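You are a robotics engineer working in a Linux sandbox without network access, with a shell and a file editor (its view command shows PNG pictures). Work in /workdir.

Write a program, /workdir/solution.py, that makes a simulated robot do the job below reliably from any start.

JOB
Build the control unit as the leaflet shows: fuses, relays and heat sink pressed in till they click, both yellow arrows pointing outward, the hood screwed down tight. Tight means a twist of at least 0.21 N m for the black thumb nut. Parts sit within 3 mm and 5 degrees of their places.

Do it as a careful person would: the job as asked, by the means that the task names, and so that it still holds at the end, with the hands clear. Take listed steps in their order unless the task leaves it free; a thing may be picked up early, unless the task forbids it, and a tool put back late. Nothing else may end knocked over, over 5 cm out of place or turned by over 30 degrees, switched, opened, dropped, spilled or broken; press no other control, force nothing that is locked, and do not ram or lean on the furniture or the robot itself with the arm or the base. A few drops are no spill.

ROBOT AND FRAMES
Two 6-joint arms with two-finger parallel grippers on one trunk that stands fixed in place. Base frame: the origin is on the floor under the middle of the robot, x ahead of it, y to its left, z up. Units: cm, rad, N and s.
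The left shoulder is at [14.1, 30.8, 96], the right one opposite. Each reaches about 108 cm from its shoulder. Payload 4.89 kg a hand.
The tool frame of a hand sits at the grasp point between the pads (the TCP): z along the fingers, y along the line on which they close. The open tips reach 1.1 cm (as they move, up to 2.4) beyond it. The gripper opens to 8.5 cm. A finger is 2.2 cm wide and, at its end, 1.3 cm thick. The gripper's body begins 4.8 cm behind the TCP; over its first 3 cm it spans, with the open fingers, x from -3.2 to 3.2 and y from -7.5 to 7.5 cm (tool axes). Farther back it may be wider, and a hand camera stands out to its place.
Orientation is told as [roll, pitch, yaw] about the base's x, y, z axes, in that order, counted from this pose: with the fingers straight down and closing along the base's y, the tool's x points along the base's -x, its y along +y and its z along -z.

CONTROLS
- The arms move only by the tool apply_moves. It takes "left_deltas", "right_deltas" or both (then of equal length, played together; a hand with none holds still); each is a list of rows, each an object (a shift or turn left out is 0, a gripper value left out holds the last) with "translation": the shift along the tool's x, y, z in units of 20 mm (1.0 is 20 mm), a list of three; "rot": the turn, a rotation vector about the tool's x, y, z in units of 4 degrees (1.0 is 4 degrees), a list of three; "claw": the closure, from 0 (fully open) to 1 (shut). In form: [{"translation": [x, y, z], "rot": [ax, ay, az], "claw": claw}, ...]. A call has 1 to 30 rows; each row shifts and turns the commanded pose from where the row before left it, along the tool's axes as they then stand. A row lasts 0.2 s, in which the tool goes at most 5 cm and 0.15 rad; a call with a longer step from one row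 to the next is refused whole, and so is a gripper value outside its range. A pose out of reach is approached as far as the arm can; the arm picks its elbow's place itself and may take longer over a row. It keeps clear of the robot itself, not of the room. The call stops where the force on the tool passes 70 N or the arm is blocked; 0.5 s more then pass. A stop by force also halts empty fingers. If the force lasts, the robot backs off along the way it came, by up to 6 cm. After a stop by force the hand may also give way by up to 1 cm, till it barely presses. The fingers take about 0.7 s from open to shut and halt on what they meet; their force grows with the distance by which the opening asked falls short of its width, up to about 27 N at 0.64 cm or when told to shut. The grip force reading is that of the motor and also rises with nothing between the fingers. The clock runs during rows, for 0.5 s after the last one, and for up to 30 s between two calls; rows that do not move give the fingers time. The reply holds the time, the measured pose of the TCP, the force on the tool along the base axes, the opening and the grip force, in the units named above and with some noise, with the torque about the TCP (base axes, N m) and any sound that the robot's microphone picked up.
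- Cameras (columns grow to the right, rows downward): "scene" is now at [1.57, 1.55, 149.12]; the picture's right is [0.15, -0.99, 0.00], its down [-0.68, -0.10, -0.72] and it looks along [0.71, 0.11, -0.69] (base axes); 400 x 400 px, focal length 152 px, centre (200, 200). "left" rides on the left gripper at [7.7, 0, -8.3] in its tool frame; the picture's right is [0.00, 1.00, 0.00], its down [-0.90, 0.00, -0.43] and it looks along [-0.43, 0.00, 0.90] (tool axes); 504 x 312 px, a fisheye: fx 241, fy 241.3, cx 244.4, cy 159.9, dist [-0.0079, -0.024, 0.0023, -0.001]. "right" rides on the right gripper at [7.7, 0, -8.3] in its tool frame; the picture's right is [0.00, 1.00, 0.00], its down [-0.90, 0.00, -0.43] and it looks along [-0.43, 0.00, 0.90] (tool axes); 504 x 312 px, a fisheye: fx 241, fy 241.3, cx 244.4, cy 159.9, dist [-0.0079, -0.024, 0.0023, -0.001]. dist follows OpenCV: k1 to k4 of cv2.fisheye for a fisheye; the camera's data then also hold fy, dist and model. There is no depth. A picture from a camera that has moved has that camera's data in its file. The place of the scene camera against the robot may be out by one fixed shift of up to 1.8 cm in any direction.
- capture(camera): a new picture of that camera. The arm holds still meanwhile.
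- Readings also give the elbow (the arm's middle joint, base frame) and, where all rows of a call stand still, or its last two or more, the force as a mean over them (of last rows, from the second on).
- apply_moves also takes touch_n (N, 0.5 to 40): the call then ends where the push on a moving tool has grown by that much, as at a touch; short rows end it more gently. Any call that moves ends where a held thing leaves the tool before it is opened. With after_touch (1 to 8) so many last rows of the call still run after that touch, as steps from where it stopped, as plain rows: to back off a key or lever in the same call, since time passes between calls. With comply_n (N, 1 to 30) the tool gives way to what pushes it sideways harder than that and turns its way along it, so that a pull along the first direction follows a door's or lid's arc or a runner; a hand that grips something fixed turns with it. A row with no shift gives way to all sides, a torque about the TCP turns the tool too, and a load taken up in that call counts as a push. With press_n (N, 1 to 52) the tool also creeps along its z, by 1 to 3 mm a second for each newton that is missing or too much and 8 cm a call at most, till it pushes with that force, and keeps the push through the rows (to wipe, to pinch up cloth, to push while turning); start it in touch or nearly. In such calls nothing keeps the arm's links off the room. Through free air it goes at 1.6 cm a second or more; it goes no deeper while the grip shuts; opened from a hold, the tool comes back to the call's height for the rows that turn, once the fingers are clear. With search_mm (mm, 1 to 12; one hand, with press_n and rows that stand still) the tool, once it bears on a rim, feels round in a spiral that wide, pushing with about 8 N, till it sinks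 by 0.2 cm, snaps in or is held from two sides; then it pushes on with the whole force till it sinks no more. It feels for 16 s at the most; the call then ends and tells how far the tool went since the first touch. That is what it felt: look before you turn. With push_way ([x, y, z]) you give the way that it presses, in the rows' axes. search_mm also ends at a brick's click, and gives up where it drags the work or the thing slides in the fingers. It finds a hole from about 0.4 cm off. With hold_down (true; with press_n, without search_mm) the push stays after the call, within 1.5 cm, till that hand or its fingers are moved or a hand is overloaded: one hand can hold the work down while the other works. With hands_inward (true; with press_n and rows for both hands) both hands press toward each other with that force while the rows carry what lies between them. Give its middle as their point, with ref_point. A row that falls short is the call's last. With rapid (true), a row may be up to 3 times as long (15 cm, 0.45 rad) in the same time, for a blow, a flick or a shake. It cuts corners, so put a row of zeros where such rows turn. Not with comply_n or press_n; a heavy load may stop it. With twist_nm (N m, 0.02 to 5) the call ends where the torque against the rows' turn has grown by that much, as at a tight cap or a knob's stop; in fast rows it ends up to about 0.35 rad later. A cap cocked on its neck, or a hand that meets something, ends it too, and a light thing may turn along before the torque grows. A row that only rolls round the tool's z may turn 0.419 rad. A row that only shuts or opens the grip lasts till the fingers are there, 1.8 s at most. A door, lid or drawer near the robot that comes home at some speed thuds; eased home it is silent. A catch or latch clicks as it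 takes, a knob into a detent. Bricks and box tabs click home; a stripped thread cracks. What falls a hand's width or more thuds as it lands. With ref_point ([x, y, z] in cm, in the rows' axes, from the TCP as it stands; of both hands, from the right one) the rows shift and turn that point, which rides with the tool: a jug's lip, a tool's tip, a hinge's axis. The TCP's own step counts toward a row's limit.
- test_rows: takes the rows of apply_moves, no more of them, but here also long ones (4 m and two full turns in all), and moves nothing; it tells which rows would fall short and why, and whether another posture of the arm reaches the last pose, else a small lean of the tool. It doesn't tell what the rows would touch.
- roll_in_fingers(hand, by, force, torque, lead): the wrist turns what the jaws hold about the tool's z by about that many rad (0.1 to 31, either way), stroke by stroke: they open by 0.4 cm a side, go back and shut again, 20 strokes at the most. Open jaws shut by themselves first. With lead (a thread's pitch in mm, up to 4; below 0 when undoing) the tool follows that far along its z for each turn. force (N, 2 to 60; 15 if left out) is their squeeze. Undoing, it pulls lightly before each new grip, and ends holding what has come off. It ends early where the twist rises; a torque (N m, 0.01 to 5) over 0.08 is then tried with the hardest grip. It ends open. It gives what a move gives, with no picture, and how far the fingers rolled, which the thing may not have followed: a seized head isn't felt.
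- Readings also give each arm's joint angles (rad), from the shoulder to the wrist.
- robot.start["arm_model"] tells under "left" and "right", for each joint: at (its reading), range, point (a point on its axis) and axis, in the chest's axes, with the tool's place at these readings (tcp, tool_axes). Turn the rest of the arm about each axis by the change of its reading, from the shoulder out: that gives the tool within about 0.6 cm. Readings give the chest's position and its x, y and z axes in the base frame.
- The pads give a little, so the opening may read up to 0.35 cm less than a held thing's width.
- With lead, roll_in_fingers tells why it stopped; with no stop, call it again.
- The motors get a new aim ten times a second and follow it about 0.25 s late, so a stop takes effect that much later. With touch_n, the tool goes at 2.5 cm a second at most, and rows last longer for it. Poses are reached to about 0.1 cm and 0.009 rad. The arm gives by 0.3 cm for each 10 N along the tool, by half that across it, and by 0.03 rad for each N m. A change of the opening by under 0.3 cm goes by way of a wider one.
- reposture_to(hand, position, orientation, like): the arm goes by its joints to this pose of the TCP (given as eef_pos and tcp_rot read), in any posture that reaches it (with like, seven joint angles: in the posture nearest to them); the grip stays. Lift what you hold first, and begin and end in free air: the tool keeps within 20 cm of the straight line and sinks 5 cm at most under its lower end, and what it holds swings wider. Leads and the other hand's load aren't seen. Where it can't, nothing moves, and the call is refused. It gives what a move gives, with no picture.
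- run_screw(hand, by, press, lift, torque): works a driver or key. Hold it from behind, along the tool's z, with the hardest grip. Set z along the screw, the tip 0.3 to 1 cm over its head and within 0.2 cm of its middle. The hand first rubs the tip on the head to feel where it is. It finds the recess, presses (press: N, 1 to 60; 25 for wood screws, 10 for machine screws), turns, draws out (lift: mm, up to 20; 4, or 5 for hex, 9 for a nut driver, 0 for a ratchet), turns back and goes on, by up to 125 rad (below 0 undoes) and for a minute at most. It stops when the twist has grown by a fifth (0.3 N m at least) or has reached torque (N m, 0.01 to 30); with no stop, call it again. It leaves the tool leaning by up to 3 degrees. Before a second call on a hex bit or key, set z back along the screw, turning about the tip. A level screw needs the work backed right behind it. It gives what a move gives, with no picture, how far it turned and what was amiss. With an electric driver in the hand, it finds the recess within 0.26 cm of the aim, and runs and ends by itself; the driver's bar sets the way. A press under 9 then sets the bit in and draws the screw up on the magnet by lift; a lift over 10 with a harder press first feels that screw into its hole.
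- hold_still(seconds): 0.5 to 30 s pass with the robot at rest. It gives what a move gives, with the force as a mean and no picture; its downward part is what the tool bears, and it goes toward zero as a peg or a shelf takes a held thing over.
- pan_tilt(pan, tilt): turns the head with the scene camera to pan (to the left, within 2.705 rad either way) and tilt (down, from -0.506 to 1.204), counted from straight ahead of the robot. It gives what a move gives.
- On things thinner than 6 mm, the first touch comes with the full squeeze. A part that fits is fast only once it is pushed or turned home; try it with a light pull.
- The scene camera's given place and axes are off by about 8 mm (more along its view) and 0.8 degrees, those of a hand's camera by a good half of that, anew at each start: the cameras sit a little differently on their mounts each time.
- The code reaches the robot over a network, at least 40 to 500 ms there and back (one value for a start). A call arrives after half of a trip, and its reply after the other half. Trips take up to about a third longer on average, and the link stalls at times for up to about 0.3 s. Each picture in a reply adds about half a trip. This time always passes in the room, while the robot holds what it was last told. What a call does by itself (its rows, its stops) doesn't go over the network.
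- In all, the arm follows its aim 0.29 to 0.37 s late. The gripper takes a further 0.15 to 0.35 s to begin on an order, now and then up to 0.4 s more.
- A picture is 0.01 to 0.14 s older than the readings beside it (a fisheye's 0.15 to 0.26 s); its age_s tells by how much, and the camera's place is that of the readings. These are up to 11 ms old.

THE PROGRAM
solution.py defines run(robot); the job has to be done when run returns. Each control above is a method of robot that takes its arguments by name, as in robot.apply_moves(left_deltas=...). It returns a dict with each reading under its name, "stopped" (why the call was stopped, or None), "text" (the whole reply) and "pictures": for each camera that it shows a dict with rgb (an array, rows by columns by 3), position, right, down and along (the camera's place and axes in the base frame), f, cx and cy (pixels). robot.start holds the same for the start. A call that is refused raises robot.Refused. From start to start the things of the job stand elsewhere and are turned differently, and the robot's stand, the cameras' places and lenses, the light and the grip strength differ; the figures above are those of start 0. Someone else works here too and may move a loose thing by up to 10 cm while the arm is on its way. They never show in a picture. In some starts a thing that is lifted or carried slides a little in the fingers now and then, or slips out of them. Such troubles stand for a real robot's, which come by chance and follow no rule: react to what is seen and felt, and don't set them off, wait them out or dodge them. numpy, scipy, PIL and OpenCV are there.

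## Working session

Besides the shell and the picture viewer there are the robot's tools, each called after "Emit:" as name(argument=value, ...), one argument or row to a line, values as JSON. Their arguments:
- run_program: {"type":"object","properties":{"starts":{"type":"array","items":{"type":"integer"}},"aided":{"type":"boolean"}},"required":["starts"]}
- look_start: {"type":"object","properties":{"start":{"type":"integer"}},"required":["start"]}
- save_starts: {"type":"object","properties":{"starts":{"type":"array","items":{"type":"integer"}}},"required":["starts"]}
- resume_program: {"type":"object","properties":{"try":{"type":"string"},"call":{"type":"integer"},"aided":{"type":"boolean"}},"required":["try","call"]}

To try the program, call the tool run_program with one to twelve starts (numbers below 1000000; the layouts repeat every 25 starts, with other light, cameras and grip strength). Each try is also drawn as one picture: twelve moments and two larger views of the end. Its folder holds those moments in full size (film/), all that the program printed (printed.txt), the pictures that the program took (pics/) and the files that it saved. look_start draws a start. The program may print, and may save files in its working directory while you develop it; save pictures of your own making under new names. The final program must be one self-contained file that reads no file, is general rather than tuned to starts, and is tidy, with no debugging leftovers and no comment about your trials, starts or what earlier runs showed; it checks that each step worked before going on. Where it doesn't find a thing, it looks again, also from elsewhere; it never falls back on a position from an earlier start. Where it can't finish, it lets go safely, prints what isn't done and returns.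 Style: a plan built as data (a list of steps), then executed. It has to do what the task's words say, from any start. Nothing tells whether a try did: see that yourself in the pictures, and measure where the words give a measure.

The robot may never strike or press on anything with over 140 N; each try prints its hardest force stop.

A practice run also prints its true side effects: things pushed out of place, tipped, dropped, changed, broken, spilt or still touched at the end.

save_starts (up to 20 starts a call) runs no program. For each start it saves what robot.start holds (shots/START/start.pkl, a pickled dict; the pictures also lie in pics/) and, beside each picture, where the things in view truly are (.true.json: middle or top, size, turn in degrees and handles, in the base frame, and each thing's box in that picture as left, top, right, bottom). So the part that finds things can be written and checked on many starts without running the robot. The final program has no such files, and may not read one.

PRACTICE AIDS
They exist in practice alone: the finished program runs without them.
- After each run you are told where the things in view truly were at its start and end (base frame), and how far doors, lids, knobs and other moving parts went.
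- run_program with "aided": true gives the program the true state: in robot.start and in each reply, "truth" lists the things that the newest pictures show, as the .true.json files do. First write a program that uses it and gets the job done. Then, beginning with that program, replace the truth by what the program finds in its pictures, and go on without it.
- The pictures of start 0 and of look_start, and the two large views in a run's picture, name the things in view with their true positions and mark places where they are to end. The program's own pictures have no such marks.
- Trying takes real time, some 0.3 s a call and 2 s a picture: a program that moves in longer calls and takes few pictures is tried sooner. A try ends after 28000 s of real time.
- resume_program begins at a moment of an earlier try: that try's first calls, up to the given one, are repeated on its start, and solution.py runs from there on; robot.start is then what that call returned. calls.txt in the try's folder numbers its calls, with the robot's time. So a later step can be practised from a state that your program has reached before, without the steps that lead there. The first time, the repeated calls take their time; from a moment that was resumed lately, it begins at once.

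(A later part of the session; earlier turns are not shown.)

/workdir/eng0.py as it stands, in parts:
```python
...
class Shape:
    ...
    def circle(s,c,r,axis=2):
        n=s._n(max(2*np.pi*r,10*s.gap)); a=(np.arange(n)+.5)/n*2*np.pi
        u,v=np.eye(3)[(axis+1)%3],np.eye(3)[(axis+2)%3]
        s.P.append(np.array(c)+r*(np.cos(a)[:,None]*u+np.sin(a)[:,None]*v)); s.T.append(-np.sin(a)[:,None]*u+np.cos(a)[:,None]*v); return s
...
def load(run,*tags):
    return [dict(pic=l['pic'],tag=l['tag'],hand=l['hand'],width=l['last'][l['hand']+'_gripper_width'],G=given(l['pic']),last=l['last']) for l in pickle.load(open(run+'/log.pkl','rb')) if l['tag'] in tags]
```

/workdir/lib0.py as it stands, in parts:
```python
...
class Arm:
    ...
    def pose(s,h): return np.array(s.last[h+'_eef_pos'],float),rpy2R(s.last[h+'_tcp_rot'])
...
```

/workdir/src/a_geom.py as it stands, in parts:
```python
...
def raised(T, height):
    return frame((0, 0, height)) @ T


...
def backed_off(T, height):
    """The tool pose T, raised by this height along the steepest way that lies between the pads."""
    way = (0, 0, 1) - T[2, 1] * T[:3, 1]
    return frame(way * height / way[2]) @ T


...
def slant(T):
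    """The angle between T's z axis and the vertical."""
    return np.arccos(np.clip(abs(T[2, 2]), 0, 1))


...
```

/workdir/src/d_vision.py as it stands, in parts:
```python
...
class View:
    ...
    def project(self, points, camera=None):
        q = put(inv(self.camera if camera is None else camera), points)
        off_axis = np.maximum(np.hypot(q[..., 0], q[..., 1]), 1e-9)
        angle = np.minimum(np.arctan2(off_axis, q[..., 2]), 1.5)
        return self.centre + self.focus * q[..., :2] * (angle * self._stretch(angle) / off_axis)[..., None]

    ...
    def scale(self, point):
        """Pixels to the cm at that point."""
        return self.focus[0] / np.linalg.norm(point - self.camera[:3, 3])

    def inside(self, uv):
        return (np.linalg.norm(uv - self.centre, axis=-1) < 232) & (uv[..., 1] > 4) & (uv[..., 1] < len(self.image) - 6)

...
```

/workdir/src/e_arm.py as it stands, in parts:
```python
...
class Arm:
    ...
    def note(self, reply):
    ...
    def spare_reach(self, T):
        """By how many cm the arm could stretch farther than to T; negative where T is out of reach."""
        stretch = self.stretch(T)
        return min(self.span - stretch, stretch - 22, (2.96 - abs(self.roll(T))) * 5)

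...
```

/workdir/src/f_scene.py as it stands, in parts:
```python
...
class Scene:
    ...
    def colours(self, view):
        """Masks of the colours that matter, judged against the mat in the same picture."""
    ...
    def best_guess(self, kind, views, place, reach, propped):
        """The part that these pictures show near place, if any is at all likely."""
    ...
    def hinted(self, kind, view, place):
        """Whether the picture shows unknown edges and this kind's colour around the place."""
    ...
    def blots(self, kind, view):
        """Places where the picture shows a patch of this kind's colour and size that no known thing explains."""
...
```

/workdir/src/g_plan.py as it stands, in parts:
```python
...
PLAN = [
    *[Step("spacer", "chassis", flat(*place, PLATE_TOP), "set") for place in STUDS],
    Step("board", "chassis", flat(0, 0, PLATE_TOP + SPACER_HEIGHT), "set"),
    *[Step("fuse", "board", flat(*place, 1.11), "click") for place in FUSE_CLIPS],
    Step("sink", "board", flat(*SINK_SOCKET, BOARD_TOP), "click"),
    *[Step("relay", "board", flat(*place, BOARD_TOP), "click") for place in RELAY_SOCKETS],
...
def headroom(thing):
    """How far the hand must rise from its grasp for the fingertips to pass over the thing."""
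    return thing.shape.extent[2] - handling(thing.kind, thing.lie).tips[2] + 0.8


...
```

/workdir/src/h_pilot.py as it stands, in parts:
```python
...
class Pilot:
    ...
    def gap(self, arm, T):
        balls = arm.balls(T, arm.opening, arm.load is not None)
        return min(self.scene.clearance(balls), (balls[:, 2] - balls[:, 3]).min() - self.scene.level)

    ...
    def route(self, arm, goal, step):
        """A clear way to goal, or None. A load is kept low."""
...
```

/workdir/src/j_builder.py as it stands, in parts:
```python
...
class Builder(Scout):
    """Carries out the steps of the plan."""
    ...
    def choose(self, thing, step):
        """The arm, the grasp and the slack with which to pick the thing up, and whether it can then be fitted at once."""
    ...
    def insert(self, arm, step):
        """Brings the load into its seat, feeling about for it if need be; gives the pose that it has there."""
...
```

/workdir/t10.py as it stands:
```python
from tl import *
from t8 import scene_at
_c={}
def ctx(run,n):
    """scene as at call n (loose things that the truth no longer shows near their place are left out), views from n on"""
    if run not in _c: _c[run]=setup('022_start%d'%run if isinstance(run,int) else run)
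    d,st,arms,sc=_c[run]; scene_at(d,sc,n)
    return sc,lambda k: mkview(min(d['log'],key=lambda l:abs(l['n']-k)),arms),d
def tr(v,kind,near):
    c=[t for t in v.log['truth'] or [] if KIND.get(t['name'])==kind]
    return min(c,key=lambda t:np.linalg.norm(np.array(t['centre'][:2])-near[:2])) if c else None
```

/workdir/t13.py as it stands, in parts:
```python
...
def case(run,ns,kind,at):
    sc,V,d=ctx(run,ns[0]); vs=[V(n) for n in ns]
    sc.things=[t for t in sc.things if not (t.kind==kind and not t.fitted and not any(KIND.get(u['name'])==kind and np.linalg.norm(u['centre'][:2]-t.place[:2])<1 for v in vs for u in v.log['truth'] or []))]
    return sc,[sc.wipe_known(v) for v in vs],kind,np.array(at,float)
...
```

Emit:
run_program(
  starts=[155,156,157,158,159,160,161,162,163,164,165,166],
  aided=true,
)

```text
start 155: the program ran to its end; ended at 695 s after 252 calls; force stops 0; side effects: none; picture: runs/027_start155/film.png
truly, at the start (base frame, cm): control board middle [73.3, 54.6, 75.4], turned -167.0 degrees; white spacer middle [70.2, 3.0, 74.6], turned 164.0 degrees; white spacer middle [83.6, 47.4, 74.6], turned -149.0 degrees; cooling fan middle [70.5, -22.1, 76.5], turned -46.0 degrees; mains inlet middle [90.2, -15.6, 75.6], turned 91.0 degrees; clear hood middle [93.9, 3.2, 78.7], turned 86.0 degrees; cartridge fuse middle [87.8, 41.4, 75.3], turned -92.0 degrees; cartridge fuse middle [92.6, 41.2, 75.3], turned -92.0 degrees; plug-in relay middle [81.2, 40.5, 75.2], turned -88.0 degrees; plug-in relay middle [66.8, 43.3, 75.2], turned -99.0 degrees; heat sink middle [91.4, 55.0, 75.2], turned -2.0 degrees; black thumb nut middle [67.2, -12.8, 74.9], turned 35.0 degrees; black thumb nut middle [74.4, -0.1, 74.9],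 turned -78.0 degrees; steel chassis middle [74.7, 21.0, 77.9], turned -90.0 degrees
truly, at the end (base frame, cm): control board middle [73.3, 54.6, 75.4], turned -167.0 degrees; white spacer middle [89.4, 30.4, 74.6], turned 98.0 degrees; white spacer middle [70.2, 3.0, 74.6], turned 164.0 degrees; white spacer middle [83.6, 47.4, 74.6], turned -149.0 degrees; cooling fan middle [74.7, 30.8, 77.2], turned -90.0 degrees; mains inlet middle [74.7, 11.4, 76.3], turned -90.0 degrees; clear hood middle [93.9, 3.2, 78.7], turned 86.0 degrees; cartridge fuse middle [87.8, 41.4, 75.3], turned -92.0 degrees; cartridge fuse middle [92.6, 41.2, 75.3], turned -92.0 degrees; plug-in relay middle [81.2, 40.5, 75.2], turned -88.0 degrees; plug-in relay middle [66.8, 43.3, 75.2], turned -99.0 degrees; heat sink middle [91.4, 55.0, 75.2], turned -2.0 degrees; black thumb nut middle [67.2, -12.8, 74.9], turned 35.0 degrees; black thumb nut middle [74.4, -0.1, 74.9], turned -78.0 degrees; blue power relay middle [69.0, -66.6, 76.7], turned 180.0 degrees
The control unit is built.
{'only': ['inlet', 'fan'], 'drops': {'inlet': 1, 'fan': 1}} |inl down TROUBLE(inlet has slipped out) fell [24.7  6.2  1.6] tilt 0 EXAM(0.64/0.0/0.00) t0.88 p0.07 |fan TROUBLE(DROP fan) fell [-10.4 -12.9   0.7] tilt 90 EXAM(0.67/1.6/0.00) RIGHT-1.05 down EXAM(0.68/0.0/0.00) t1.11 p1.10 p1.10 probe t1.12 p1.10 p1.09 probe t1.07 p0.03
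real 1038 s, cpu 130 s, calls 251, pictures 83, clock 694.6

start 156: the program ran to its end; ended at 712 s after 293 calls; force stops 0; side effects: none; picture: runs/027_start156/film.png
truly, at the start (base frame, cm): control board middle [70.1, 45.0, 75.4], turned 93.0 degrees; white spacer middle [90.7, 49.4, 74.6], turned 24.0 degrees; white spacer middle [63.0, 24.9, 74.6], turned 130.0 degrees; white spacer middle [63.2, 12.1, 74.6], turned 164.0 degrees; cooling fan middle [86.0, 12.5, 76.5], turned -124.0 degrees; mains inlet middle [71.5, -23.3, 75.6], turned 47.0 degrees; clear hood middle [88.1, -19.8, 78.7], turned 107.0 degrees; cartridge fuse middle [83.0, 40.2, 75.3], turned -108.0 degrees; cartridge fuse middle [87.6, 38.7, 75.3], turned -108.0 degrees; plug-in relay middle [79.4, 52.3, 75.2], turned 2.0 degrees; heat sink middle [73.4, 58.8, 75.2], turned -34.0 degrees; black thumb nut middle [97.0, 12.3, 74.9], turned -90.0 degrees; black thumb nut middle [75.1, -5.6, 74.9], turned -147.0 degrees; steel chassis middle [74.7, 21.0, 77.9], turned -90.0 degrees; fuse rest middle [85.2, 39.5, 74.6], turned -108.0 degrees
truly, at the end (base frame, cm): control board middle [74.6, 21.1, 77.3], turned -90.0 degrees; cooling fan middle [86.0, 12.5, 76.5], turned -124.0 degrees; mains inlet middle [71.5, -23.3, 75.6], turned 47.0 degrees; clear hood middle [88.1, -19.8, 78.7], turned 107.0 degrees; cartridge fuse middle [83.0, 40.2, 75.3], turned -108.0 degrees; cartridge fuse middle [87.6, 38.7, 75.3], turned -108.0 degrees; plug-in relay middle [79.4, 52.3, 75.2], turned 2.0 degrees; plug-in relay middle [85.5, 20.4, 75.2], turned -142.0 degrees; heat sink middle [87.9, 27.7, 75.2], turned 55.0 degrees; black thumb nut middle [97.0,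 12.3, 74.9], turned -90.0 degrees; black thumb nut middle [75.1, -5.6, 74.9], turned -147.0 degrees; fuse rest middle [85.2, 39.5, 74.6], turned -108.0 degrees; steel chassis middle [74.7, 21.0, 77.9], turned -90.0 degrees; leaflet middle [114.1, 13.6, 87.3], turned -94.0 degrees; blue power relay middle [69.0, -66.6, 76.7], turned 180.0 degrees
{'only': ['spacer', 'board', 'sink', 'relay'], 'stop': 9, 'drops': {'sink': 1, 'relay': 1}} |spa TROUBLE(spacer is not where it was) EXAM(0.43/0.0/0.00) t1.39 p0.06 |spa t0.03 |spa t2.14 p1.67 p0.07 |spa t0.06 |boa t1.01 p1.00 p1.00 probe t0.05 |sin TROUBLE(DROP sink) fell [-5.4 13.2  1.1] tilt 90 EXAM(0.30/1.6/0.00) down EXAM(0.33/1.6/0.00) RIGHT-0.91 down WALL-LIMIT
real 1762 s, cpu 307 s, calls 292, pictures 100, clock 712.0

start 157: the program ran to its end; ended at 704 s after 268 calls; force stops 0; side effects: unit fan on the floor; picture: runs/027_start157/film.png
truly, at the start (base frame, cm): control board middle [73.9, 45.8, 75.4], turned 48.0 degrees; white spacer middle [60.5, 37.8, 74.6], turned 14.0 degrees; white spacer middle [61.7, 17.5, 74.6], turned -36.0 degrees; cooling fan middle [66.5, -9.9, 76.5], turned 135.0 degrees; mains inlet middle [91.7, 22.8, 75.6], turned -56.0 degrees; clear hood middle [90.2, -12.3, 78.7], turned 170.0 degrees; cartridge fuse middle [88.7, 33.3, 75.3], turned -109.0 degrees; cartridge fuse middle [93.3, 31.7, 75.3], turned -109.0 degrees; plug-in relay middle [102.2, 50.2, 75.2], turned 142.0 degrees; plug-in relay middle [81.1, 62.4, 75.2], turned -89.0 degrees; heat sink middle [91.3, 52.4, 75.2], turned 112.0 degrees; black thumb nut middle [67.0, -26.8, 74.9], turned -152.0 degrees; black thumb nut middle [66.3, 0.8, 74.9], turned -127.0 degrees; steel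 chassis middle [74.7, 21.0, 77.9], turned -90.0 degrees
truly, at the end (base frame, cm): control board middle [73.9, 45.8, 75.4], turned 48.0 degrees; white spacer middle [60.5, 37.8, 74.6], turned 14.0 degrees; white spacer middle [61.7, 17.5, 74.6], turned -36.0 degrees; cooling fan middle [57.6, 43.2, 2.5], turned -27.0 degrees; mains inlet middle [74.7, 11.4, 76.3], turned -90.0 degrees; clear hood middle [90.2, -12.3, 78.7], turned 170.0 degrees; cartridge fuse middle [88.7, 33.3, 75.3], turned -109.0 degrees; cartridge fuse middle [93.3, 31.7, 75.3], turned -109.0 degrees; plug-in relay middle [81.1, 62.4, 75.2], turned -89.0 degrees; heat sink middle [91.3, 52.4, 75.2], turned 112.0 degrees; black thumb nut middle [67.0, -26.8, 74.9], turned -152.0 degrees; black thumb nut middle [66.3, 0.8, 74.9], turned -127.0 degrees; steel chassis middle [74.7, 21.0, 77.9], turned -90.0 degrees; fuse rest middle [90.9, 32.5, 74.6], turned -109.0 degrees; blue power relay middle [69.0, -66.6, 76.7], turned 180.0 degrees
{'only': ['inlet', 'fan'], 'drops': {'inlet': 1, 'fan': 1}} |inl TROUBLE(DROP inlet) fell [-1.8 13.   1. ] tilt 90 EXAM(0.61/1.6/0.00) RIGHT-0.91 down EXAM(0.69/0.0/0.00) t0.06 |fan TROUBLE(DROP fan) SWEEP EXAM() EXAM() SWEEP WALL-LIMIT
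real 1700 s, cpu 270 s, calls 266, pictures 107, clock 704.1

start 158: the program ran to its end; ended at 713 s after 298 calls; force stops 0; side effects: none; picture: runs/027_start158/film.png
truly, at the start (base frame, cm): control board middle [75.8, 52.1, 75.4], turned 86.0 degrees; white spacer middle [70.4, 15.5, 74.6], turned 24.0 degrees; white spacer middle [75.4, 3.0, 74.6], turned -128.0 degrees; white spacer middle [64.4, 21.8, 74.6], turned -102.0 degrees; cooling fan middle [75.4, -13.2, 76.5], turned 22.0 degrees; mains inlet middle [65.3, -10.3, 75.6], turned 141.0 degrees; clear hood middle [94.3, -6.8, 78.7], turned 93.0 degrees; cartridge fuse middle [86.9, 48.0, 75.3], turned -97.0 degrees; cartridge fuse middle [91.6, 47.4, 75.3], turned -97.0 degrees; plug-in relay middle [79.5, 73.7, 75.2], turned 118.0 degrees; plug-in relay middle [95.6, 71.7, 75.2], turned -171.0 degrees; heat sink middle [70.8, 63.7, 75.2], turned 130.0 degrees; black thumb nut middle [73.0, 9.5, 74.9], turned -57.0 degrees; steel chassis middle [74.7, 31.0, 77.9], turned -90.0 degrees
truly, at the end (base frame, cm): control board middle [74.7, 31.1, 77.3], turned -90.0 degrees; cooling fan middle [75.4, -13.2, 76.5], turned 22.0 degrees; mains inlet middle [65.3, -10.3, 75.6], turned 141.0 degrees; clear hood middle [94.3, -6.8, 78.7], turned 93.0 degrees; cartridge fuse middle [86.9, 48.0, 75.3], turned -97.0 degrees; cartridge fuse middle [91.6, 47.4, 75.3], turned -97.0 degrees; plug-in relay middle [95.6, 71.7, 75.2], turned -171.0 degrees; heat sink middle [82.6, 21.9, 75.5], turned 22.0 degrees; black thumb nut middle [93.0, 25.8, 74.9], turned -139.0 degrees; black thumb nut middle [73.0, 9.5, 74.9], turned -57.0 degrees; steel chassis middle [74.7,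 31.1, 77.9], turned -90.0 degrees; fuse rest middle [89.2, 47.7, 74.6], turned -97.0 degrees; leaflet middle [111.4, 44.0, 87.3], turned -81.0 degrees; blue power relay middle [69.0, -56.6, 76.7], turned 180.0 degrees
{'only': ['spacer', 'board', 'sink', 'relay'], 'stop': 9, 'drops': {'sink': 1, 'relay': 1}} |spa t0.08 |spa t2.06 p1.62 p0.05 |spa t2.11 p2.00 p0.55 |spa TROUBLE(spacer has slipped out) fell [14.9  1.1  0.6] tilt 90 EXAM(0.43/1.6/0.00) RIGHT-0.91 down EXAM(0.48/0.0/0.00) TROUBLE(spacer has slipped out) fell [10.5 -3.7  1.3] tilt 0 EXAM(0.55/0.0/0.00) down t0.05 |boa SLID0.65 t0.12 |sin TROUBLE(DROP sink) fell [9.2 8.1 1.5] tilt 90 SWEEP WALL-LIMIT
real 1752 s, cpu 288 s, calls 297, pictures 97, clock 712.4

start 159: the program ran to its end; ended at 616 s after 205 calls; force stops 0; side effects: none; picture: runs/027_start159/film.png
truly, at the start (base frame, cm): control board middle [59.5, -14.8, 75.4], turned 130.0 degrees; white spacer middle [72.2, -16.9, 74.6], turned -103.0 degrees; white spacer middle [72.9, -38.8, 74.6], turned 43.0 degrees; white spacer middle [84.7, -52.2, 74.6], turned 21.0 degrees; cooling fan middle [100.7, -51.7, 76.5], turned 132.0 degrees; mains inlet middle [92.1, -42.3, 75.6], turned 152.0 degrees; clear hood middle [110.4, -35.6, 78.7], turned -38.0 degrees; cartridge fuse middle [87.1, -11.9, 75.3], turned -41.0 degrees; cartridge fuse middle [90.2, -8.3, 75.3], turned -41.0 degrees; plug-in relay middle [73.7, -3.3, 75.2], turned 90.0 degrees; plug-in relay middle [50.4, 1.0, 75.2], turned -145.0 degrees; heat sink middle [70.7, -7.7, 75.2], turned -22.0 degrees; black thumb nut middle [81.9, -46.6, 74.9], turned -117.0 degrees; black thumb nut middle [107.7, -59.2, 74.9], turned 68.0 degrees; steel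 chassis middle [80.4, -31.3, 77.9], turned -45.0 degrees; fuse rest middle [88.6, -10.2, 74.6], turned -41.0 degrees
truly, at the end (base frame, cm): control board middle [59.5, -14.8, 75.4], turned 130.0 degrees; white spacer middle [96.1, -23.6, 74.6], turned -175.0 degrees; white spacer middle [72.2, -16.9, 74.6], turned -103.0 degrees; white spacer middle [72.9, -38.8, 74.6], turned 43.0 degrees; white spacer middle [84.7, -52.2, 74.6], turned 21.0 degrees; cooling fan middle [89.5, -20.9, 76.5], turned 97.0 degrees; mains inlet middle [87.2, -38.1, 76.3], turned -45.0 degrees; clear hood middle [110.4, -35.6, 78.7], turned -38.0 degrees; cartridge fuse middle [87.1, -11.9, 75.3], turned -41.0 degrees; cartridge fuse middle [90.2, -8.3, 75.3], turned -41.0 degrees; plug-in relay middle [73.7, -3.3, 75.2], turned 90.0 degrees; plug-in relay middle [50.4, 1.0, 75.2], turned -145.0 degrees; heat sink middle [70.7, -7.7, 75.2], turned -22.0 degrees; black thumb nut middle [81.9, -46.6, 74.9], turned -117.0 degrees; fuse rest middle [88.6, -10.2, 74.6], turned -41.0 degrees; steel chassis middle [80.4, -31.3, 77.9], turned -45.0 degrees
{'only': ['inlet', 'fan'], 'drops': {'inlet': 1, 'fan': 1}} |inl TROUBLE(DROP inlet) fell [14.6  0.6  1.5] tilt 0 EXAM(0.62/0.0/0.00) t0.11 |fan down TROUBLE(DROP fan) fell [-0.5  3.7  1.3] tilt 90 EXAM(0.66/1.6/0.00) down EXAM(0.63/1.6/0.00) RIGHT-0.91 down WALL-LIMIT
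real 1758 s, cpu 316 s, calls 203, pictures 69, clock 615.5

start 160: the program ran to its end; ended at 706 s after 286 calls; force stops 0; side effects: none; picture: runs/027_start160/film.png
truly, at the start (base frame, cm): control board middle [56.0, -22.3, 75.4], turned 66.0 degrees; white spacer middle [67.4, -49.0, 74.6], turned -135.0 degrees; cooling fan middle [89.1, -64.7, 76.5], turned -16.0 degrees; mains inlet middle [94.7, -36.4, 75.6], turned 15.0 degrees; clear hood middle [103.8, -52.6, 78.7], turned 45.0 degrees; cartridge fuse middle [65.6, -12.6, 75.3], turned -46.0 degrees; cartridge fuse middle [69.1, -9.2, 75.3], turned -46.0 degrees; plug-in relay middle [86.9, -21.7, 75.2], turned -82.0 degrees; plug-in relay middle [60.4, -2.4, 75.2], turned 133.0 degrees; heat sink middle [70.2, 2.8, 75.2], turned 76.0 degrees; black thumb nut middle [83.0, -56.4, 74.9], turned 19.0 degrees; fuse rest middle [67.3, -10.9, 74.6], turned -46.0 degrees; steel chassis middle [73.3, -38.4, 77.9], turned -45.0 degrees
truly, at the end (base frame, cm): control board middle [56.0, -22.3, 75.4], turned 66.0 degrees; white spacer middle [78.1, -20.1, 74.6], turned -141.0 degrees; white spacer middle [67.4, -49.0, 74.6], turned -135.0 degrees; white spacer middle [80.0, -10.9, 74.6], turned 115.0 degrees; cooling fan middle [66.4, -31.4, 77.2], turned -45.0 degrees; mains inlet middle [80.0, -45.2, 76.3], turned -45.0 degrees; clear hood middle [103.8, -52.6, 78.7], turned 45.0 degrees; cartridge fuse middle [65.6, -12.6, 75.3], turned -46.0 degrees; cartridge fuse middle [69.1, -9.2, 75.3], turned -46.0 degrees; plug-in relay middle [86.9, -21.7, 75.2], turned -82.0 degrees; plug-in relay middle [60.4, -2.4, 75.2], turned 133.0 degrees; heat sink middle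 [70.2, 2.8, 75.2], turned 76.0 degrees; black thumb nut middle [92.2, -71.0, 74.9], turned -132.0 degrees; black thumb nut middle [83.0, -56.4, 74.9], turned 19.0 degrees
The control unit is built.
{'only': ['inlet', 'fan'], 'drops': {'inlet': 1, 'fan': 1}} |inl TROUBLE(DROP inlet) fell [11.6 14.6  0.9] tilt 90 EXAM(0.68/1.6/0.00) down EXAM(0.63/1.6/0.00) RIGHT-1.05 down EXAM(0.65/0.0/0.00) t0.87 p0.06 |fan TROUBLE(DROP fan) fell [ -5.9 -11.4   0.6] tilt 90 EXAM(0.69/1.6/0.00) down EXAM(0.76/1.6/0.00) RIGHT-0.91 down EXAM(0.72/0.0/0.00) SLID0.55 t0.11
real 1299 s, cpu 177 s, calls 284, pictures 99, clock 705.7

start 161: the program ran to its end; ended at 618 s after 258 calls; force stops 0; side effects: none; picture: runs/027_start161/film.png
truly, at the start (base frame, cm): control board middle [49.2, -21.4, 75.4], turned -42.0 degrees; white spacer middle [54.9, -10.0, 74.6], turned 77.0 degrees; cooling fan middle [107.4, -63.7, 76.5], turned -90.0 degrees; mains inlet middle [93.3, -56.1, 75.6], turned 89.0 degrees; clear hood middle [108.2, -41.5, 78.7], turned 134.0 degrees; cartridge fuse middle [74.3, -20.4, 75.3], turned -44.0 degrees; cartridge fuse middle [77.7, -16.9, 75.3], turned -44.0 degrees; plug-in relay middle [62.8, -10.5, 75.2], turned -88.0 degrees; heat sink middle [61.3, -25.3, 75.2], turned 37.0 degrees; black thumb nut middle [67.2, -46.6, 74.9], turned 27.0 degrees; black thumb nut middle [91.5, -30.9, 74.9], turned 168.0 degrees; steel chassis middle [73.3, -38.4, 77.9], turned -45.0 degrees; fuse rest middle [76.0, -18.7, 74.6], turned -44.0 degrees
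truly, at the end (base frame, cm): control board middle [73.2, -38.5, 77.3], turned -45.0 degrees; white spacer middle [66.2, -37.0, 75.3], turned 55.0 degrees; white spacer middle [71.8, -31.4, 75.3], turned 146.0 degrees; white spacer middle [80.3, -40.0, 75.3], turned 87.0 degrees; white spacer middle [74.5, -45.5, 75.3], turned 8.0 degrees; mains inlet middle [93.3, -56.1, 75.6], turned 89.0 degrees; clear hood middle [108.2, -41.5, 78.7], turned 134.0 degrees; cartridge fuse middle [74.3, -20.4, 75.3], turned -44.0 degrees; cartridge fuse middle [77.7, -16.9, 75.3], turned -44.0 degrees; plug-in relay middle [58.6, -15.2, 75.2], turned -91.0 degrees; plug-in relay middle [89.1, -21.0, 75.2], turned -31.0 degrees; heat sink middle [84.5, -30.9, 75.5], turned 125.0 degrees; black thumb nut middle [67.2, -46.6, 74.9], turned 27.0 degrees; black thumb nut middle [91.5, -30.9, 74.9], turned 168.0 degrees; fuse rest middle [76.0, -18.7, 74.6], turned -44.0 degrees; steel chassis middle [73.2, -38.5, 77.9], turned -46.0 degrees
{'only': ['spacer', 'board', 'sink', 'relay'], 'stop': 9, 'drops': {'sink': 1, 'relay': 1}} |spa t0.06 |spa down t2.12 p2.10 p0.97 probe t2.02 p0.58 p0.08 |spa t2.08 p0.06 |spa t0.07 |boa t0.06 |sin TROUBLE(DROP sink) fell [-4.2 11.1  1.4] tilt 90 EXAM(0.42/1.6/0.00) SLID1.25 RIGHT-0.91 down EXAM(0.54/3.1/0.00) RIGHT-0.91 down WALL-LIMIT
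real 1771 s, cpu 297 s, calls 257, pictures 82, clock 617.5

start 162: the program ran to its end; ended at 675 s after 202 calls; force stops 0; side effects: none; picture: runs/027_start162/film.png
truly, at the start (base frame, cm): control board middle [67.1, 48.7, 75.4], turned -109.0 degrees; white spacer middle [77.0, 58.6, 74.6], turned -81.0 degrees; white spacer middle [76.9, -4.0, 74.6], turned 158.0 degrees; white spacer middle [84.0, 28.7, 74.6], turned 123.0 degrees; cooling fan middle [65.6, 4.1, 76.5], turned -112.0 degrees; mains inlet middle [72.2, -12.8, 75.6], turned -179.0 degrees; clear hood middle [92.5, 0.2, 78.7], turned 78.0 degrees; cartridge fuse middle [87.0, 41.8, 75.3], turned -93.0 degrees; cartridge fuse middle [91.8, 41.5, 75.3], turned -93.0 degrees; plug-in relay middle [78.2, 52.1, 75.2], turned -164.0 degrees; plug-in relay middle [103.9, 40.6, 75.2], turned 48.0 degrees; heat sink middle [93.8, 50.8, 75.2], turned 151.0 degrees; black thumb nut middle [78.3, 1.3, 74.9], turned 21.0 degrees; black thumb nut middle [63.2, 26.3, 74.9], turned -172.0 degrees; steel chassis middle [74.7, 21.0, 77.9], turned -90.0 degrees
truly, at the end (base frame, cm): control board middle [67.1, 48.7, 75.4], turned -109.0 degrees; white spacer middle [77.0, 58.6, 74.6], turned -81.0 degrees; white spacer middle [91.8, 34.8, 74.6], turned -150.0 degrees; white spacer middle [84.0, 28.7, 74.6], turned 123.0 degrees; cooling fan middle [78.8, 38.0, 74.7], turned 16.0 degrees; mains inlet middle [74.7, 11.4, 76.3], turned -90.0 degrees; clear hood middle [92.5, 0.2, 78.7], turned 78.0 degrees; cartridge fuse middle [87.0, 41.8, 75.3], turned -93.0 degrees; cartridge fuse middle [91.8, 41.5, 75.3], turned -93.0 degrees; plug-in relay middle [78.2, 52.1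, 75.2], turned -164.0 degrees; plug-in relay middle [103.9, 40.6, 75.2], turned 48.0 degrees; heat sink middle [93.8, 50.8, 75.2], turned 151.0 degrees; black thumb nut middle [78.3, 1.3, 74.9], turned 21.0 degrees; black thumb nut middle [63.2, 26.3, 74.9], turned -172.0 degrees; fuse rest middle [89.3, 41.7, 74.6], turned -93.0 degrees; steel chassis middle [74.7, 21.0, 77.9], turned -90.0 degrees
{'only': ['inlet', 'fan'], 'drops': {'inlet': 1, 'fan': 1}} |inl TROUBLE(DROP inlet) fell [30.3 -3.3  0.9] tilt 90 EXAM(0.69/1.6/0.00) RIGHT-1.05 down EXAM(0.70/0.0/0.00) t0.10 |fan TROUBLE(fan has slipped out) fell [14.4 -8.1  2.4] tilt 0 EXAM(0.75/0.0/0.00) TROUBLE(fan has slipped out) fell [-4.1 -1.5  1.3] tilt 90 EXAM(0.72/1.6/0.00) down WALL-LIMIT
real 1747 s, cpu 302 s, calls 201, pictures 70, clock 674.6

start 163: the program ran to its end; ended at 749 s after 299 calls; force stops 0; side effects: unit fan on the floor; picture: runs/027_start163/film.png
truly, at the start (base frame, cm): control board middle [72.6, 51.4, 75.4], turned 81.0 degrees; white spacer middle [94.3, 63.3, 74.6], turned -119.0 degrees; white spacer middle [81.4, 38.1, 74.6], turned 70.0 degrees; cooling fan middle [66.2, -15.7, 76.5], turned 132.0 degrees; mains inlet middle [82.4, 5.3, 75.6], turned 120.0 degrees; clear hood middle [82.8, -18.4, 78.7], turned 87.0 degrees; cartridge fuse middle [91.5, 41.8, 75.3], turned -95.0 degrees; cartridge fuse middle [96.3, 41.4, 75.3], turned -95.0 degrees; plug-in relay middle [84.1, 56.6, 75.2], turned -33.0 degrees; plug-in relay middle [88.3, 65.9, 75.2], turned -37.0 degrees; heat sink middle [91.7, 50.4, 75.2], turned -87.0 degrees; black thumb nut middle [72.9, 1.6, 74.9], turned -172.0 degrees; black thumb nut middle [72.5, -4.2, 74.9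], turned -7.0 degrees; steel chassis middle [74.7, 21.0, 77.9], turned -90.0 degrees
truly, at the end (base frame, cm): control board middle [72.6, 51.4, 75.4], turned 81.0 degrees; white spacer middle [81.4, 38.1, 74.6], turned 70.0 degrees; white spacer middle [89.9, 12.2, 74.6], turned 151.0 degrees; white spacer middle [94.2, 11.8, 74.6], turned -158.0 degrees; cooling fan middle [29.2, -6.6, 0.7], turned 159.0 degrees; mains inlet middle [74.7, 11.4, 76.3], turned -90.0 degrees; clear hood middle [82.8, -18.4, 78.7], turned 87.0 degrees; cartridge fuse middle [91.5, 41.8, 75.3], turned -95.0 degrees; plug-in relay middle [84.1, 56.6, 75.2], turned -33.0 degrees; plug-in relay middle [88.3, 65.9, 75.2], turned -37.0 degrees; heat sink middle [91.7, 50.4, 75.2], turned -87.0 degrees; black thumb nut middle [72.9, 1.6, 74.9], turned -172.0 degrees; black thumb nut middle [72.5, -4.2, 74.9], turned -7.0 degrees; steel chassis middle [74.7, 21.0, 77.9], turned -90.0 degrees; blue power relay middle [69.0, -66.6, 76.7], turned 180.0 degrees
{'only': ['inlet', 'fan'], 'drops': {'inlet': 1, 'fan': 1}} |inl TROUBLE(DROP inlet) fell [15.2  7.   1.6] tilt 0 EXAM(0.62/0.0/0.00) t0.93 p0.91 p0.88 probe t0.81 p0.07 |fan TROUBLE(DROP fan) SWEEP SWEEP WALL-LIMIT
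real 1704 s, cpu 265 s, calls 297, pictures 122, clock 748.2

start 164: the program ran to its end; ended at 615 s after 189 calls; force stops 0; side effects: none; picture: runs/027_start164/film.png
truly, at the start (base frame, cm): control board middle [69.5, 5.0, 75.4], turned 10.0 degrees; white spacer middle [71.3, -49.8, 74.6], turned -60.0 degrees; white spacer middle [55.4, -23.0, 74.6], turned 26.0 degrees; white spacer middle [88.7, -41.3, 74.6], turned -117.0 degrees; white spacer middle [72.7, -13.2, 74.6], turned 155.0 degrees; cooling fan middle [76.2, -56.1, 76.5], turned -133.0 degrees; mains inlet middle [91.0, -67.6, 75.6], turned 124.0 degrees; clear hood middle [105.7, -46.4, 78.7], turned -52.0 degrees; cartridge fuse middle [62.1, -13.0, 75.3], turned -45.0 degrees; cartridge fuse middle [65.5, -9.5, 75.3], turned -45.0 degrees; plug-in relay middle [82.2, -15.9, 75.2], turned 142.0 degrees; plug-in relay middle [84.7, -30.5, 75.2], turned 5.0 degrees; heat sink middle [77.3, -24.1, 75.2], turned 73.0 degrees; fuse rest middle [63.7, -11.3, 74.6], turned -45.0 degrees; steel chassis middle [73.3, -38.4, 77.9], turned -45.0 degrees
truly, at the end (base frame, cm): control board middle [69.5, 5.0, 75.4], turned 10.0 degrees; white spacer middle [71.3, -49.8, 74.6], turned -60.0 degrees; white spacer middle [55.4, -23.0, 74.6], turned 26.0 degrees; white spacer middle [87.4, -42.4, 74.6], turned -124.0 degrees; white spacer middle [72.7, -13.2, 74.6], turned 155.0 degrees; cooling fan middle [76.2, -56.1, 76.5], turned -133.0 degrees; mains inlet middle [91.0, -67.6, 75.6], turned 124.0 degrees; clear hood middle [73.4, -38.4, 79.4], turned -45.0 degrees; cartridge fuse middle [62.1, -13.0, 75.3], turned -45.0 degrees; cartridge fuse middle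 [65.5, -9.5, 75.3], turned -45.0 degrees; plug-in relay middle [82.2, -15.9, 75.2], turned 142.0 degrees; plug-in relay middle [84.7, -30.5, 75.2], turned 5.0 degrees; heat sink middle [77.3, -24.1, 75.2], turned 73.0 degrees; black thumb nut middle [108.9, -67.1, 74.9], turned 49.0 degrees; black thumb nut middle [80.7, -49.0, 75.2], turned -5.0 degrees; steel chassis middle [73.3, -38.4, 77.9], turned -45.0 degrees
{'only': ['hood', 'nut'], 'drops': {'hood': 1, 'nut': 0.5}} |hoo TROUBLE(DROP hood) fell [8.4 5.6 6.5] tilt 21 EXAM(0.55/0.0/0.36) down t0.12 |nut down TROUBLE(DROP nut) fell [12.6 -2.4  1.1] tilt 46 EXAM(0.48/0.8/0.00) TROUBLE(nut is out of reach) EXAM(0.46/0.8/0.00) TROUBLE(nut is out of reach) EXAM(0.48/0.8/0.00) TROUBLE(nut is out of reach) WALL-LIMIT
real 1722 s, cpu 306 s, calls 187, pictures 62, clock 614.9

start 165: the program ran to its end; ended at 432 s after 138 calls; force stops 0; side effects: none; picture: runs/027_start165/film.png
truly, at the start (base frame, cm): control board middle [68.7, 44.6, 75.4], turned -93.0 degrees; white spacer middle [84.5, 52.6, 74.6], turned -176.0 degrees; cooling fan middle [72.9, -13.2, 76.5], turned -134.0 degrees; mains inlet middle [73.8, -26.7, 75.6], turned 134.0 degrees; clear hood middle [98.7, -7.6, 78.7], turned -116.0 degrees; cartridge fuse middle [88.9, 41.0, 75.3], turned -90.0 degrees; cartridge fuse middle [93.7, 41.0, 75.3], turned -90.0 degrees; plug-in relay middle [76.6, 56.4, 75.2], turned 137.0 degrees; plug-in relay middle [90.3, 62.3, 75.2], turned 91.0 degrees; heat sink middle [80.7, 46.4, 75.2], turned -179.0 degrees; black thumb nut middle [71.8, -0.9, 74.9], turned -152.0 degrees; black thumb nut middle [76.8, -2.7, 74.9], turned -99.0 degrees; steel chassis middle [74.7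, 21.0, 77.9], turned -90.0 degrees
truly, at the end (base frame, cm): control board middle [68.7, 44.6, 75.4], turned -93.0 degrees; white spacer middle [93.4, 52.2, 74.6], turned 141.0 degrees; white spacer middle [84.5, 52.6, 74.6], turned -176.0 degrees; white spacer middle [93.8, 35.5, 74.6], turned 43.0 degrees; cooling fan middle [72.9, -13.2, 76.5], turned -134.0 degrees; mains inlet middle [73.8, -26.7, 75.6], turned 134.0 degrees; clear hood middle [81.6, 13.0, 80.3], turned -101.0 degrees; cartridge fuse middle [88.9, 41.0, 75.3], turned -90.0 degrees; cartridge fuse middle [93.7, 41.0, 75.3], turned -90.0 degrees; plug-in relay middle [76.6, 56.4, 75.2], turned 137.0 degrees; plug-in relay middle [90.3, 62.3, 75.2], turned 91.0 degrees; heat sink middle [80.7, 46.4, 75.2], turned -179.0 degrees; black thumb nut middle [71.8, -0.9, 74.9], turned -152.0 degrees; black thumb nut middle [76.8, -2.7, 74.9], turned -99.0 degrees; blue power relay middle [69.0, -66.6, 76.7], turned 180.0 degrees
Stopped: there is no clear way for the left hand.
Not fitted: hood, nut, nut.
{'only': ['hood', 'nut'], 'drops': {'hood': 1, 'nut': 0.5}} |hoo TROUBLE(DROP hood) fell [8.  6.9 6.3] tilt 17 EXAM(0.58/0.0/0.30) TROUBLE(there is no clear way for left hand) TROUBLE(there is no clear way for left hand) TROUBLE(there is no clear way for left hand) TROUBLE(there is no clear way for left hand) TROUBLE(there is no clear way for left hand) TROUBLE(there is no clear way for left hand) TROUBLE(there is no clear way for left hand)
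real 748 s, cpu 137 s, calls 137, pictures 41, clock 431.5

start 166: the program ran to its end; ended at 644 s after 225 calls; force stops 0; side effects: none; picture: runs/027_start166/film.png
truly, at the start (base frame, cm): control board middle [45.7, -18.3, 75.4], turned 108.0 degrees; white spacer middle [74.9, -53.0, 74.6], turned -170.0 degrees; white spacer middle [61.5, -17.0, 74.6], turned -69.0 degrees; white spacer middle [82.8, -55.9, 74.6], turned 161.0 degrees; cooling fan middle [85.5, -67.2, 76.5], turned -12.0 degrees; mains inlet middle [91.5, -65.4, 75.6], turned 48.0 degrees; clear hood middle [104.6, -42.9, 78.7], turned 128.0 degrees; cartridge fuse middle [69.7, -11.9, 75.3], turned -46.0 degrees; cartridge fuse middle [73.1, -8.6, 75.3], turned -46.0 degrees; plug-in relay middle [62.5, -22.7, 75.2], turned -9.0 degrees; plug-in relay middle [58.8, 1.4, 75.2], turned 14.0 degrees; heat sink middle [79.7, -29.8, 75.2], turned -59.0 degrees; black thumb nut middle [89.1, -33.3, 74.9], turned -130.0 degrees; black thumb nut middle [102.9, -66.9, 74.9], turned 138.0 degrees; fuse rest middle [71.3, -10.3, 74.6], turned -46.0 degrees; steel chassis middle [73.3, -38.4, 77.9], turned -45.0 degrees
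truly, at the end (base frame, cm): control board middle [45.7, -18.3, 75.4], turned 108.0 degrees; white spacer middle [74.9, -53.0, 74.6], turned -170.0 degrees; white spacer middle [91.8, -20.7, 74.6], turned 32.0 degrees; white spacer middle [61.5, -17.0, 74.6], turned -69.0 degrees; cooling fan middle [66.4, -31.5, 77.2], turned -45.0 degrees; mains inlet middle [80.2, -45.2, 76.3], turned -45.0 degrees; clear hood middle [104.6, -42.9, 78.7], turned 128.0 degrees; cartridge fuse middle [69.7, -11.9, 75.3], turned -46.0 degrees; cartridge fuse middle [73.1, -8.6, 75.3], turned -46.0 degrees; plug-in relay middle [62.5, -22.7, 75.2], turned -9.0 degrees; plug-in relay middle [58.8, 1.4, 75.2], turned 14.0 degrees; heat sink middle [79.7, -29.8, 75.2], turned -59.0 degrees; black thumb nut middle [89.1, -33.3, 74.9], turned -130.0 degrees; black thumb nut middle [102.9, -66.9, 74.9], turned 138.0 degrees
The control unit is built.
{'only': ['inlet', 'fan'], 'drops': {'inlet': 1, 'fan': 1}} |inl TROUBLE(DROP inlet) fell [31.1 -5.2  0.9] tilt 90 EXAM(0.59/1.6/0.00) down EXAM(0.63/1.6/0.00) RIGHT-0.91 down EXAM(0.63/0.0/0.00) t0.89 p0.06 |fan TROUBLE(DROP fan) fell [ -6.7 -10.5   0.6] tilt 90 EXAM(0.66/1.6/0.00) RIGHT-1.05 down EXAM(0.73/0.0/0.00) t0.06
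real 1384 s, cpu 200 s, calls 223, pictures 75, clock 644.3
```

```bash
cd /workdir; tail -n 22 runs/027_start165/dev.txt | cut -c1-260; echo; tail -n 8 runs/027_start158/dev.txt | cut -c1-300; echo; tail -n 12 runs/027_start164/dev.txt | cut -c1-260; cat t8.py | head -30
```

```text
[85 254s examine hood] fell {'name': 'clear hood', 'centre': [81.6, 13.0, 80.3], 'size': [22.6, 12.6, 9.4], 'yaw': -101.0, 'tilt': 17, 'foot_top_z': [74.0, 86.7], 'handles': [[82.7, 12.8, 84.0]]} [79.758 14.961 84.268] [8.047 6.929 6.273]
[89 266s examine hood] identify (np.float64(0.582500011520731), array([80.148, 13.159, 75.923]), Lie(spin=0, tip=0), np.float64(0.30355435443530615)) TRUE [81.6, 13.0, 80.3] yaw -101.0 tilt 17
[89 266s examine hood] grasp left 1.140 0.000 1.200 1.561
[91 305s examine hood] TROUBLE there is no clear way for the left hand
[97 322s hover hood] hover **MISSED hood [98.7 -7.6 76. ]; hood 1.5/-0 
[97 322s hover hood] grasp left 1.140 0.000 1.200 1.562
[98 327s hover hood] TROUBLE there is no clear way for the left hand
[104 340s hover hood] hover hood 1.6/-0 
[104 340s hover hood] grasp left 1.140 0.000 1.200 1.561
[105 345s hover hood] TROUBLE there is no clear way for the left hand
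[111 358s hover hood] hover hood 1.6/-0 
[111 358s hover hood] grasp left 1.140 0.000 1.200 1.561
[112 364s hover hood] TROUBLE there is no clear way for the left hand
[118 377s hover hood] hover hood 1.6/-0 
[118 377s hover hood] grasp left 1.140 0.000 1.200 1.561
[119 382s hover hood] TROUBLE there is no clear way for the left hand
[125 395s hover hood] hover hood 1.6/-0 
[125 395s hover hood] grasp left 1.140 0.000 1.200 1.561
[126 400s hover hood] TROUBLE there is no clear way for the left hand
[132 413s hover hood] hover hood 1.6/-0 
[132 413s hover hood] grasp left 1.140 0.000 1.200 1.561
[133 418s hover hood] TROUBLE there is no clear way for the left hand

[278 668s close sink] close look 0.649 [0.062 0.063 0.    0.    0.    0.001] truth-est [ 0.06 -0.1  -0.02] yaw 0.2 tilt 0
[281 674s close sink] gripped 2.160 [ 0.5 -0.4 -0.7] [-0.053 -0.106 -0.054 -0.001 -0.001  0.004]
[283 676s held sink] hold 2.160 0.610 0.000 0.000 truth-est [-0.12  0.07 -0.01] yaw 0.4 tilt 0
[287 689s seat sink] TROUBLE DROP sink
[288 691s seat sink] slipped [77.146 29.388 80.474]
[293 702s around sink] fell {'name': 'heat sink', 'centre': [82.6, 21.9, 75.5], 'size': [3.0, 2.2, 2.5], 'yaw': 22.0, 'tilt': 90, 'foot_top_z': [74.0, 76.9]} [77.146 29.388 80.474] [9.214 8.085 1.485]
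[297 712s around sink] strays []
[297 712s around sink] strays []

[133 326s seat nut] slipped [ 86.306 -46.293  82.951]
[138 335s around nut] fell {'name': 'black thumb nut', 'centre': [80.7, -49.0, 75.2], 'size': [2.8, 2.8, 1.9], 'yaw': -5.0, 'tilt': 46, 'foot_top_z': [73.2, 77.2]} [ 86.306 -46.293  82.951] [12.61  -2.38   1.071]
[142 345s around nut] strays ['0.44 [ 80.7 -49.2  74.1]', '0.43 [ 80.7 -49.2  74.1]']
[148 390s examine nut] identify (np.float64(0.48095720704938033), array([ 80.663, -49.191,  74.129]), Lie(spin=0, tip=0.82), np.float64(0.0)) TRUE [80.7, -49.0, 75.2] yaw -5.0 tilt 46
[148 390s examine nut] TROUBLE the nut is out of reach
[157 434s around nut] strays ['0.52 [ 80.7 -49.2  74.1]', '0.51 [ 80.7 -49.2  74.1]']
[163 478s examine nut] identify (np.float64(0.4616874723513746), array([ 80.691, -49.173,  74.129]), Lie(spin=0, tip=0.82), np.float64(0.0)) TRUE [80.7, -49.0, 75.2] yaw -5.0 tilt 46
[163 478s examine nut] TROUBLE the nut is out of reach
[172 524s around nut] strays ['0.49 [ 80.7 -49.2  74.1]', '0.48 [ 80.7 -49.2  74.1]']
[178 568s examine nut] identify (np.float64(0.4800488045253177), array([ 80.668, -49.207,  74.129]), Lie(spin=0, tip=0.82), np.float64(0.0)) TRUE [80.7, -49.0, 75.2] yaw -5.0 tilt 46
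[178 568s examine nut] TROUBLE the nut is out of reach
[187 615s around nut] strays ['0.46 [ 80.7 -49.2  74.1]', '0.45 [ 80.7 -49.2  74.1]']
import sys
from tl import *
def scene_at(d,sc,n):
    st=max((s for s in d['states'].values() if s['call']<=n),key=lambda s:s['call'])
    sc.things=[]
    for k,p,f in st['things']:
        t=Thing(k,p); t.fitted=f; sc.things.append(t)
    return sc
if __name__=='__main__':
  for run,n0,fell in (('019_start126',83,(67.1,19.1)),('019_start133',135,(76.8,30.8)),('019_start135',105,(75.5,-39.9)),('019_start107',139,(77.8,16.2))):
    d,st,arms,sc=setup(run); scene_at(d,sc,n0)
    for l in [l for l in d['log'] if l['n']>=n0][:3]:
        v=mkview(l,arms); t0=time.time(); c=sc.strays('spacer',v)
        print(run,l['n'],'%.1fs'%(time.time()-t0),'scale %.1f'%v.scale(np.r_[fell,74.6]),[('%.2f %.2f'%(t.evidence,t.closure),'%.1f'%np.linalg.norm(t.place[:2]-fell),'T' if t.lie.tip else 'U','%.0f'%v.scale(t.place)) for t in c[:6]],len(c))
```

```bash
cd /workdir && cat > /tmp/t25.py <<'EOF'
import sys; sys.path.insert(0,'/workdir')
from t13 import *
d=load('027_start158'); print([l['n'] for l in d['log'] if l['tag'].startswith('around')])
sc,vs,kind,at=case('027_start158',(293,295,297),'sink',(82.6,21.9,74))
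ims=[]
for v in vs:
    print([p.round(1) for p in sc.blots('sink',v)], sc.hinted('sink',v,at), v.scale(at), v.project(at), v.inside(v.project(at)))
    im=v.data['rgb'].copy(); im2=im.copy(); im2[sc.colours(v)['metal']]=(255,0,0); cv2.circle(im,tuple(np.round(v.project(at+(0,0,1))).astype(int).tolist()),25,(0,0,255),1); ims.append(np.vstack([im,im2]))
cv2.imwrite('/tmp/a.png',np.hstack(ims)[...,::-1])
print([(t.evidence,t.lie,t.place) for t in [sc.best_guess('sink',vs,at,1.2,False)] if t])
EOF
timeout 200 python /tmp/t25.py
```

```text
[156, 158, 160, 183, 185, 187, 209, 211, 213, 293, 295, 297]
[array([74.8, 31.4, 76. ]), array([83.8, 47.5, 74.2]), array([84. , 47.7, 74. ]), array([86.5, -3.4, 74. ])] True 8.247890407064801 [180.139 192.425] True
[] True 9.814610238261068 [183.178  83.47 ] True
[array([88.8, 45.2, 74.2]), array([89. , 45.2, 74. ])] True 7.97855427420666 [282.089 207.378] True
[(np.float64(0.20581824042169333), Lie(spin=1.5707963267948966, tip=1.5707963267948966), array([82.581, 21.928, 74.015]))]
```

View /tmp/a.png

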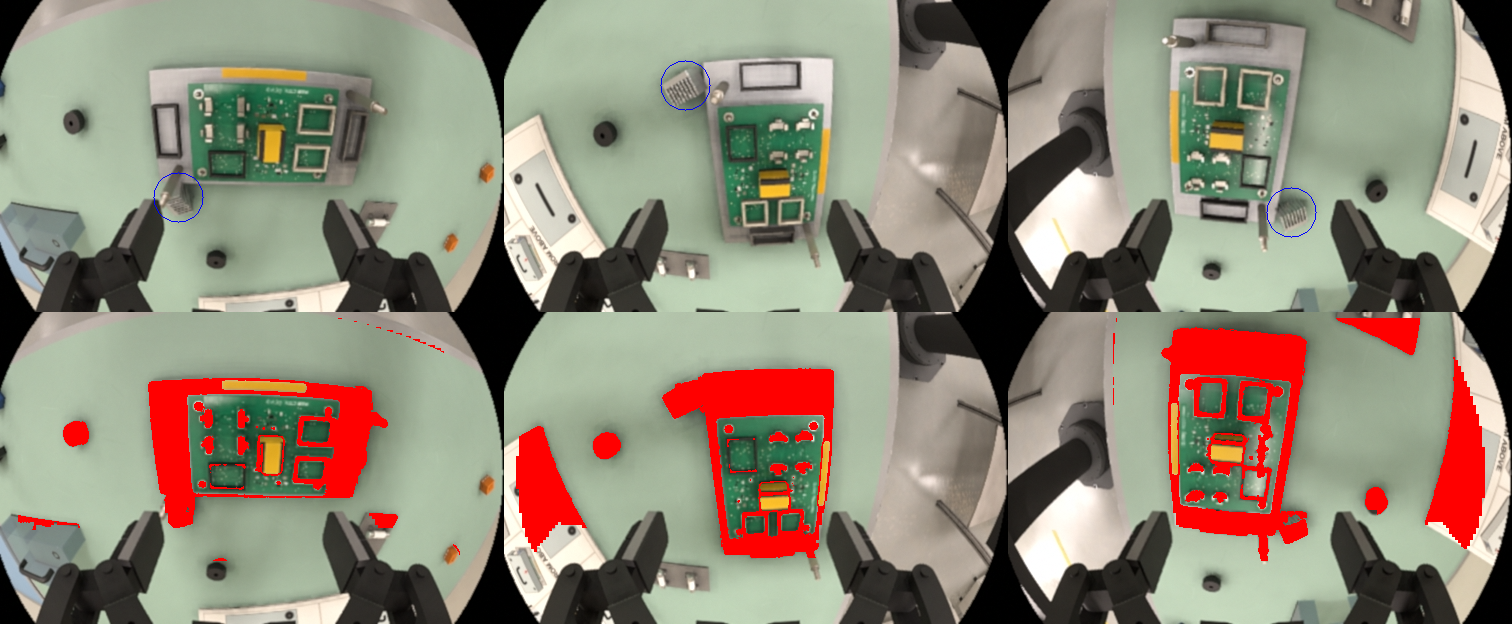

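```bash
cd /workdir && cat > /tmp/t26.py <<'EOF'
import sys; sys.path.insert(0,'/workdir')
from t13 import *
run='027_start165'
sc,vs,kind,at=case(run,(85,87,89),'hood',(80.148,13.159,75.9))
d=load(run)
sc.things=[t for t in sc.things if t.kind!='hood']
t=sc.best_guess('hood',vs,at,1.0,True); print(t.evidence,t.place,slant(t.pose)); sc.things.append(t)
class R: start=d['start']
b=Builder(R); b.scene=sc
arm=b.arms[0]; arm.note([c for c in d['calls'] if c['n']<=91][-1]['r']); arm.calibrated=True
print(arm.pose, arm.opening)
a,g,slack,_=b.choose(t,PLAN[12]); goal=backed_off(t.pose@g.tool,headroom(t)); print(goal, b.gap(arm,goal), arm.spare_reach(goal), b.gap(arm,arm.pose), arm.spare_reach(arm.pose))
print(b.route(arm,goal,3.0))
for h in np.arange(0,6,0.5): print(h,b.gap(arm,raised(goal,h)),b.gap(arm,backed_off(t.pose@g.tool,h)))
pickle.dump((t.pose,),open('/tmp/h.pkl','wb'))
EOF
timeout 400 python /tmp/t26.py
```

```text
0.5825163011801446 [80.148 13.159 75.923] 0.3035952333825581
[[ -1.      0.      0.002  39.89 ]
 [ -0.      1.     -0.003  55.89 ]
 [ -0.002  -0.003  -1.    107.81 ]
 [  0.      0.      0.      1.   ]] 2.68
[[ 0.186  0.937 -0.294 83.832]
 [ 0.982 -0.179  0.053 12.488]
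 [-0.003 -0.299 -0.954 87.875]
 [ 0.     0.     0.     1.   ]] 1.7484039721295526 -0.1327967077521066 4 10.971897539474265
None
0.0 1.7484039721295526 0.8347999999999871
0.5 1.98009835955322 0.83479999999998
1.0 2.2117927469768786 0.8347999999999871
1.5 2.459727998080263 0.8347999999999942
2.0 2.936861924635773 0.9851880316933235
2.5 3.4139958511912685 1.3556812066623616
3.0 3.891129777746764 1.7261743816313997
3.5 4 2.096667556600438
4.0 4 2.2365062353772616
4.5 4 2.5687582484689475
5.0 4 3.0927147212768293
5.5 4 3.616671194084711
```

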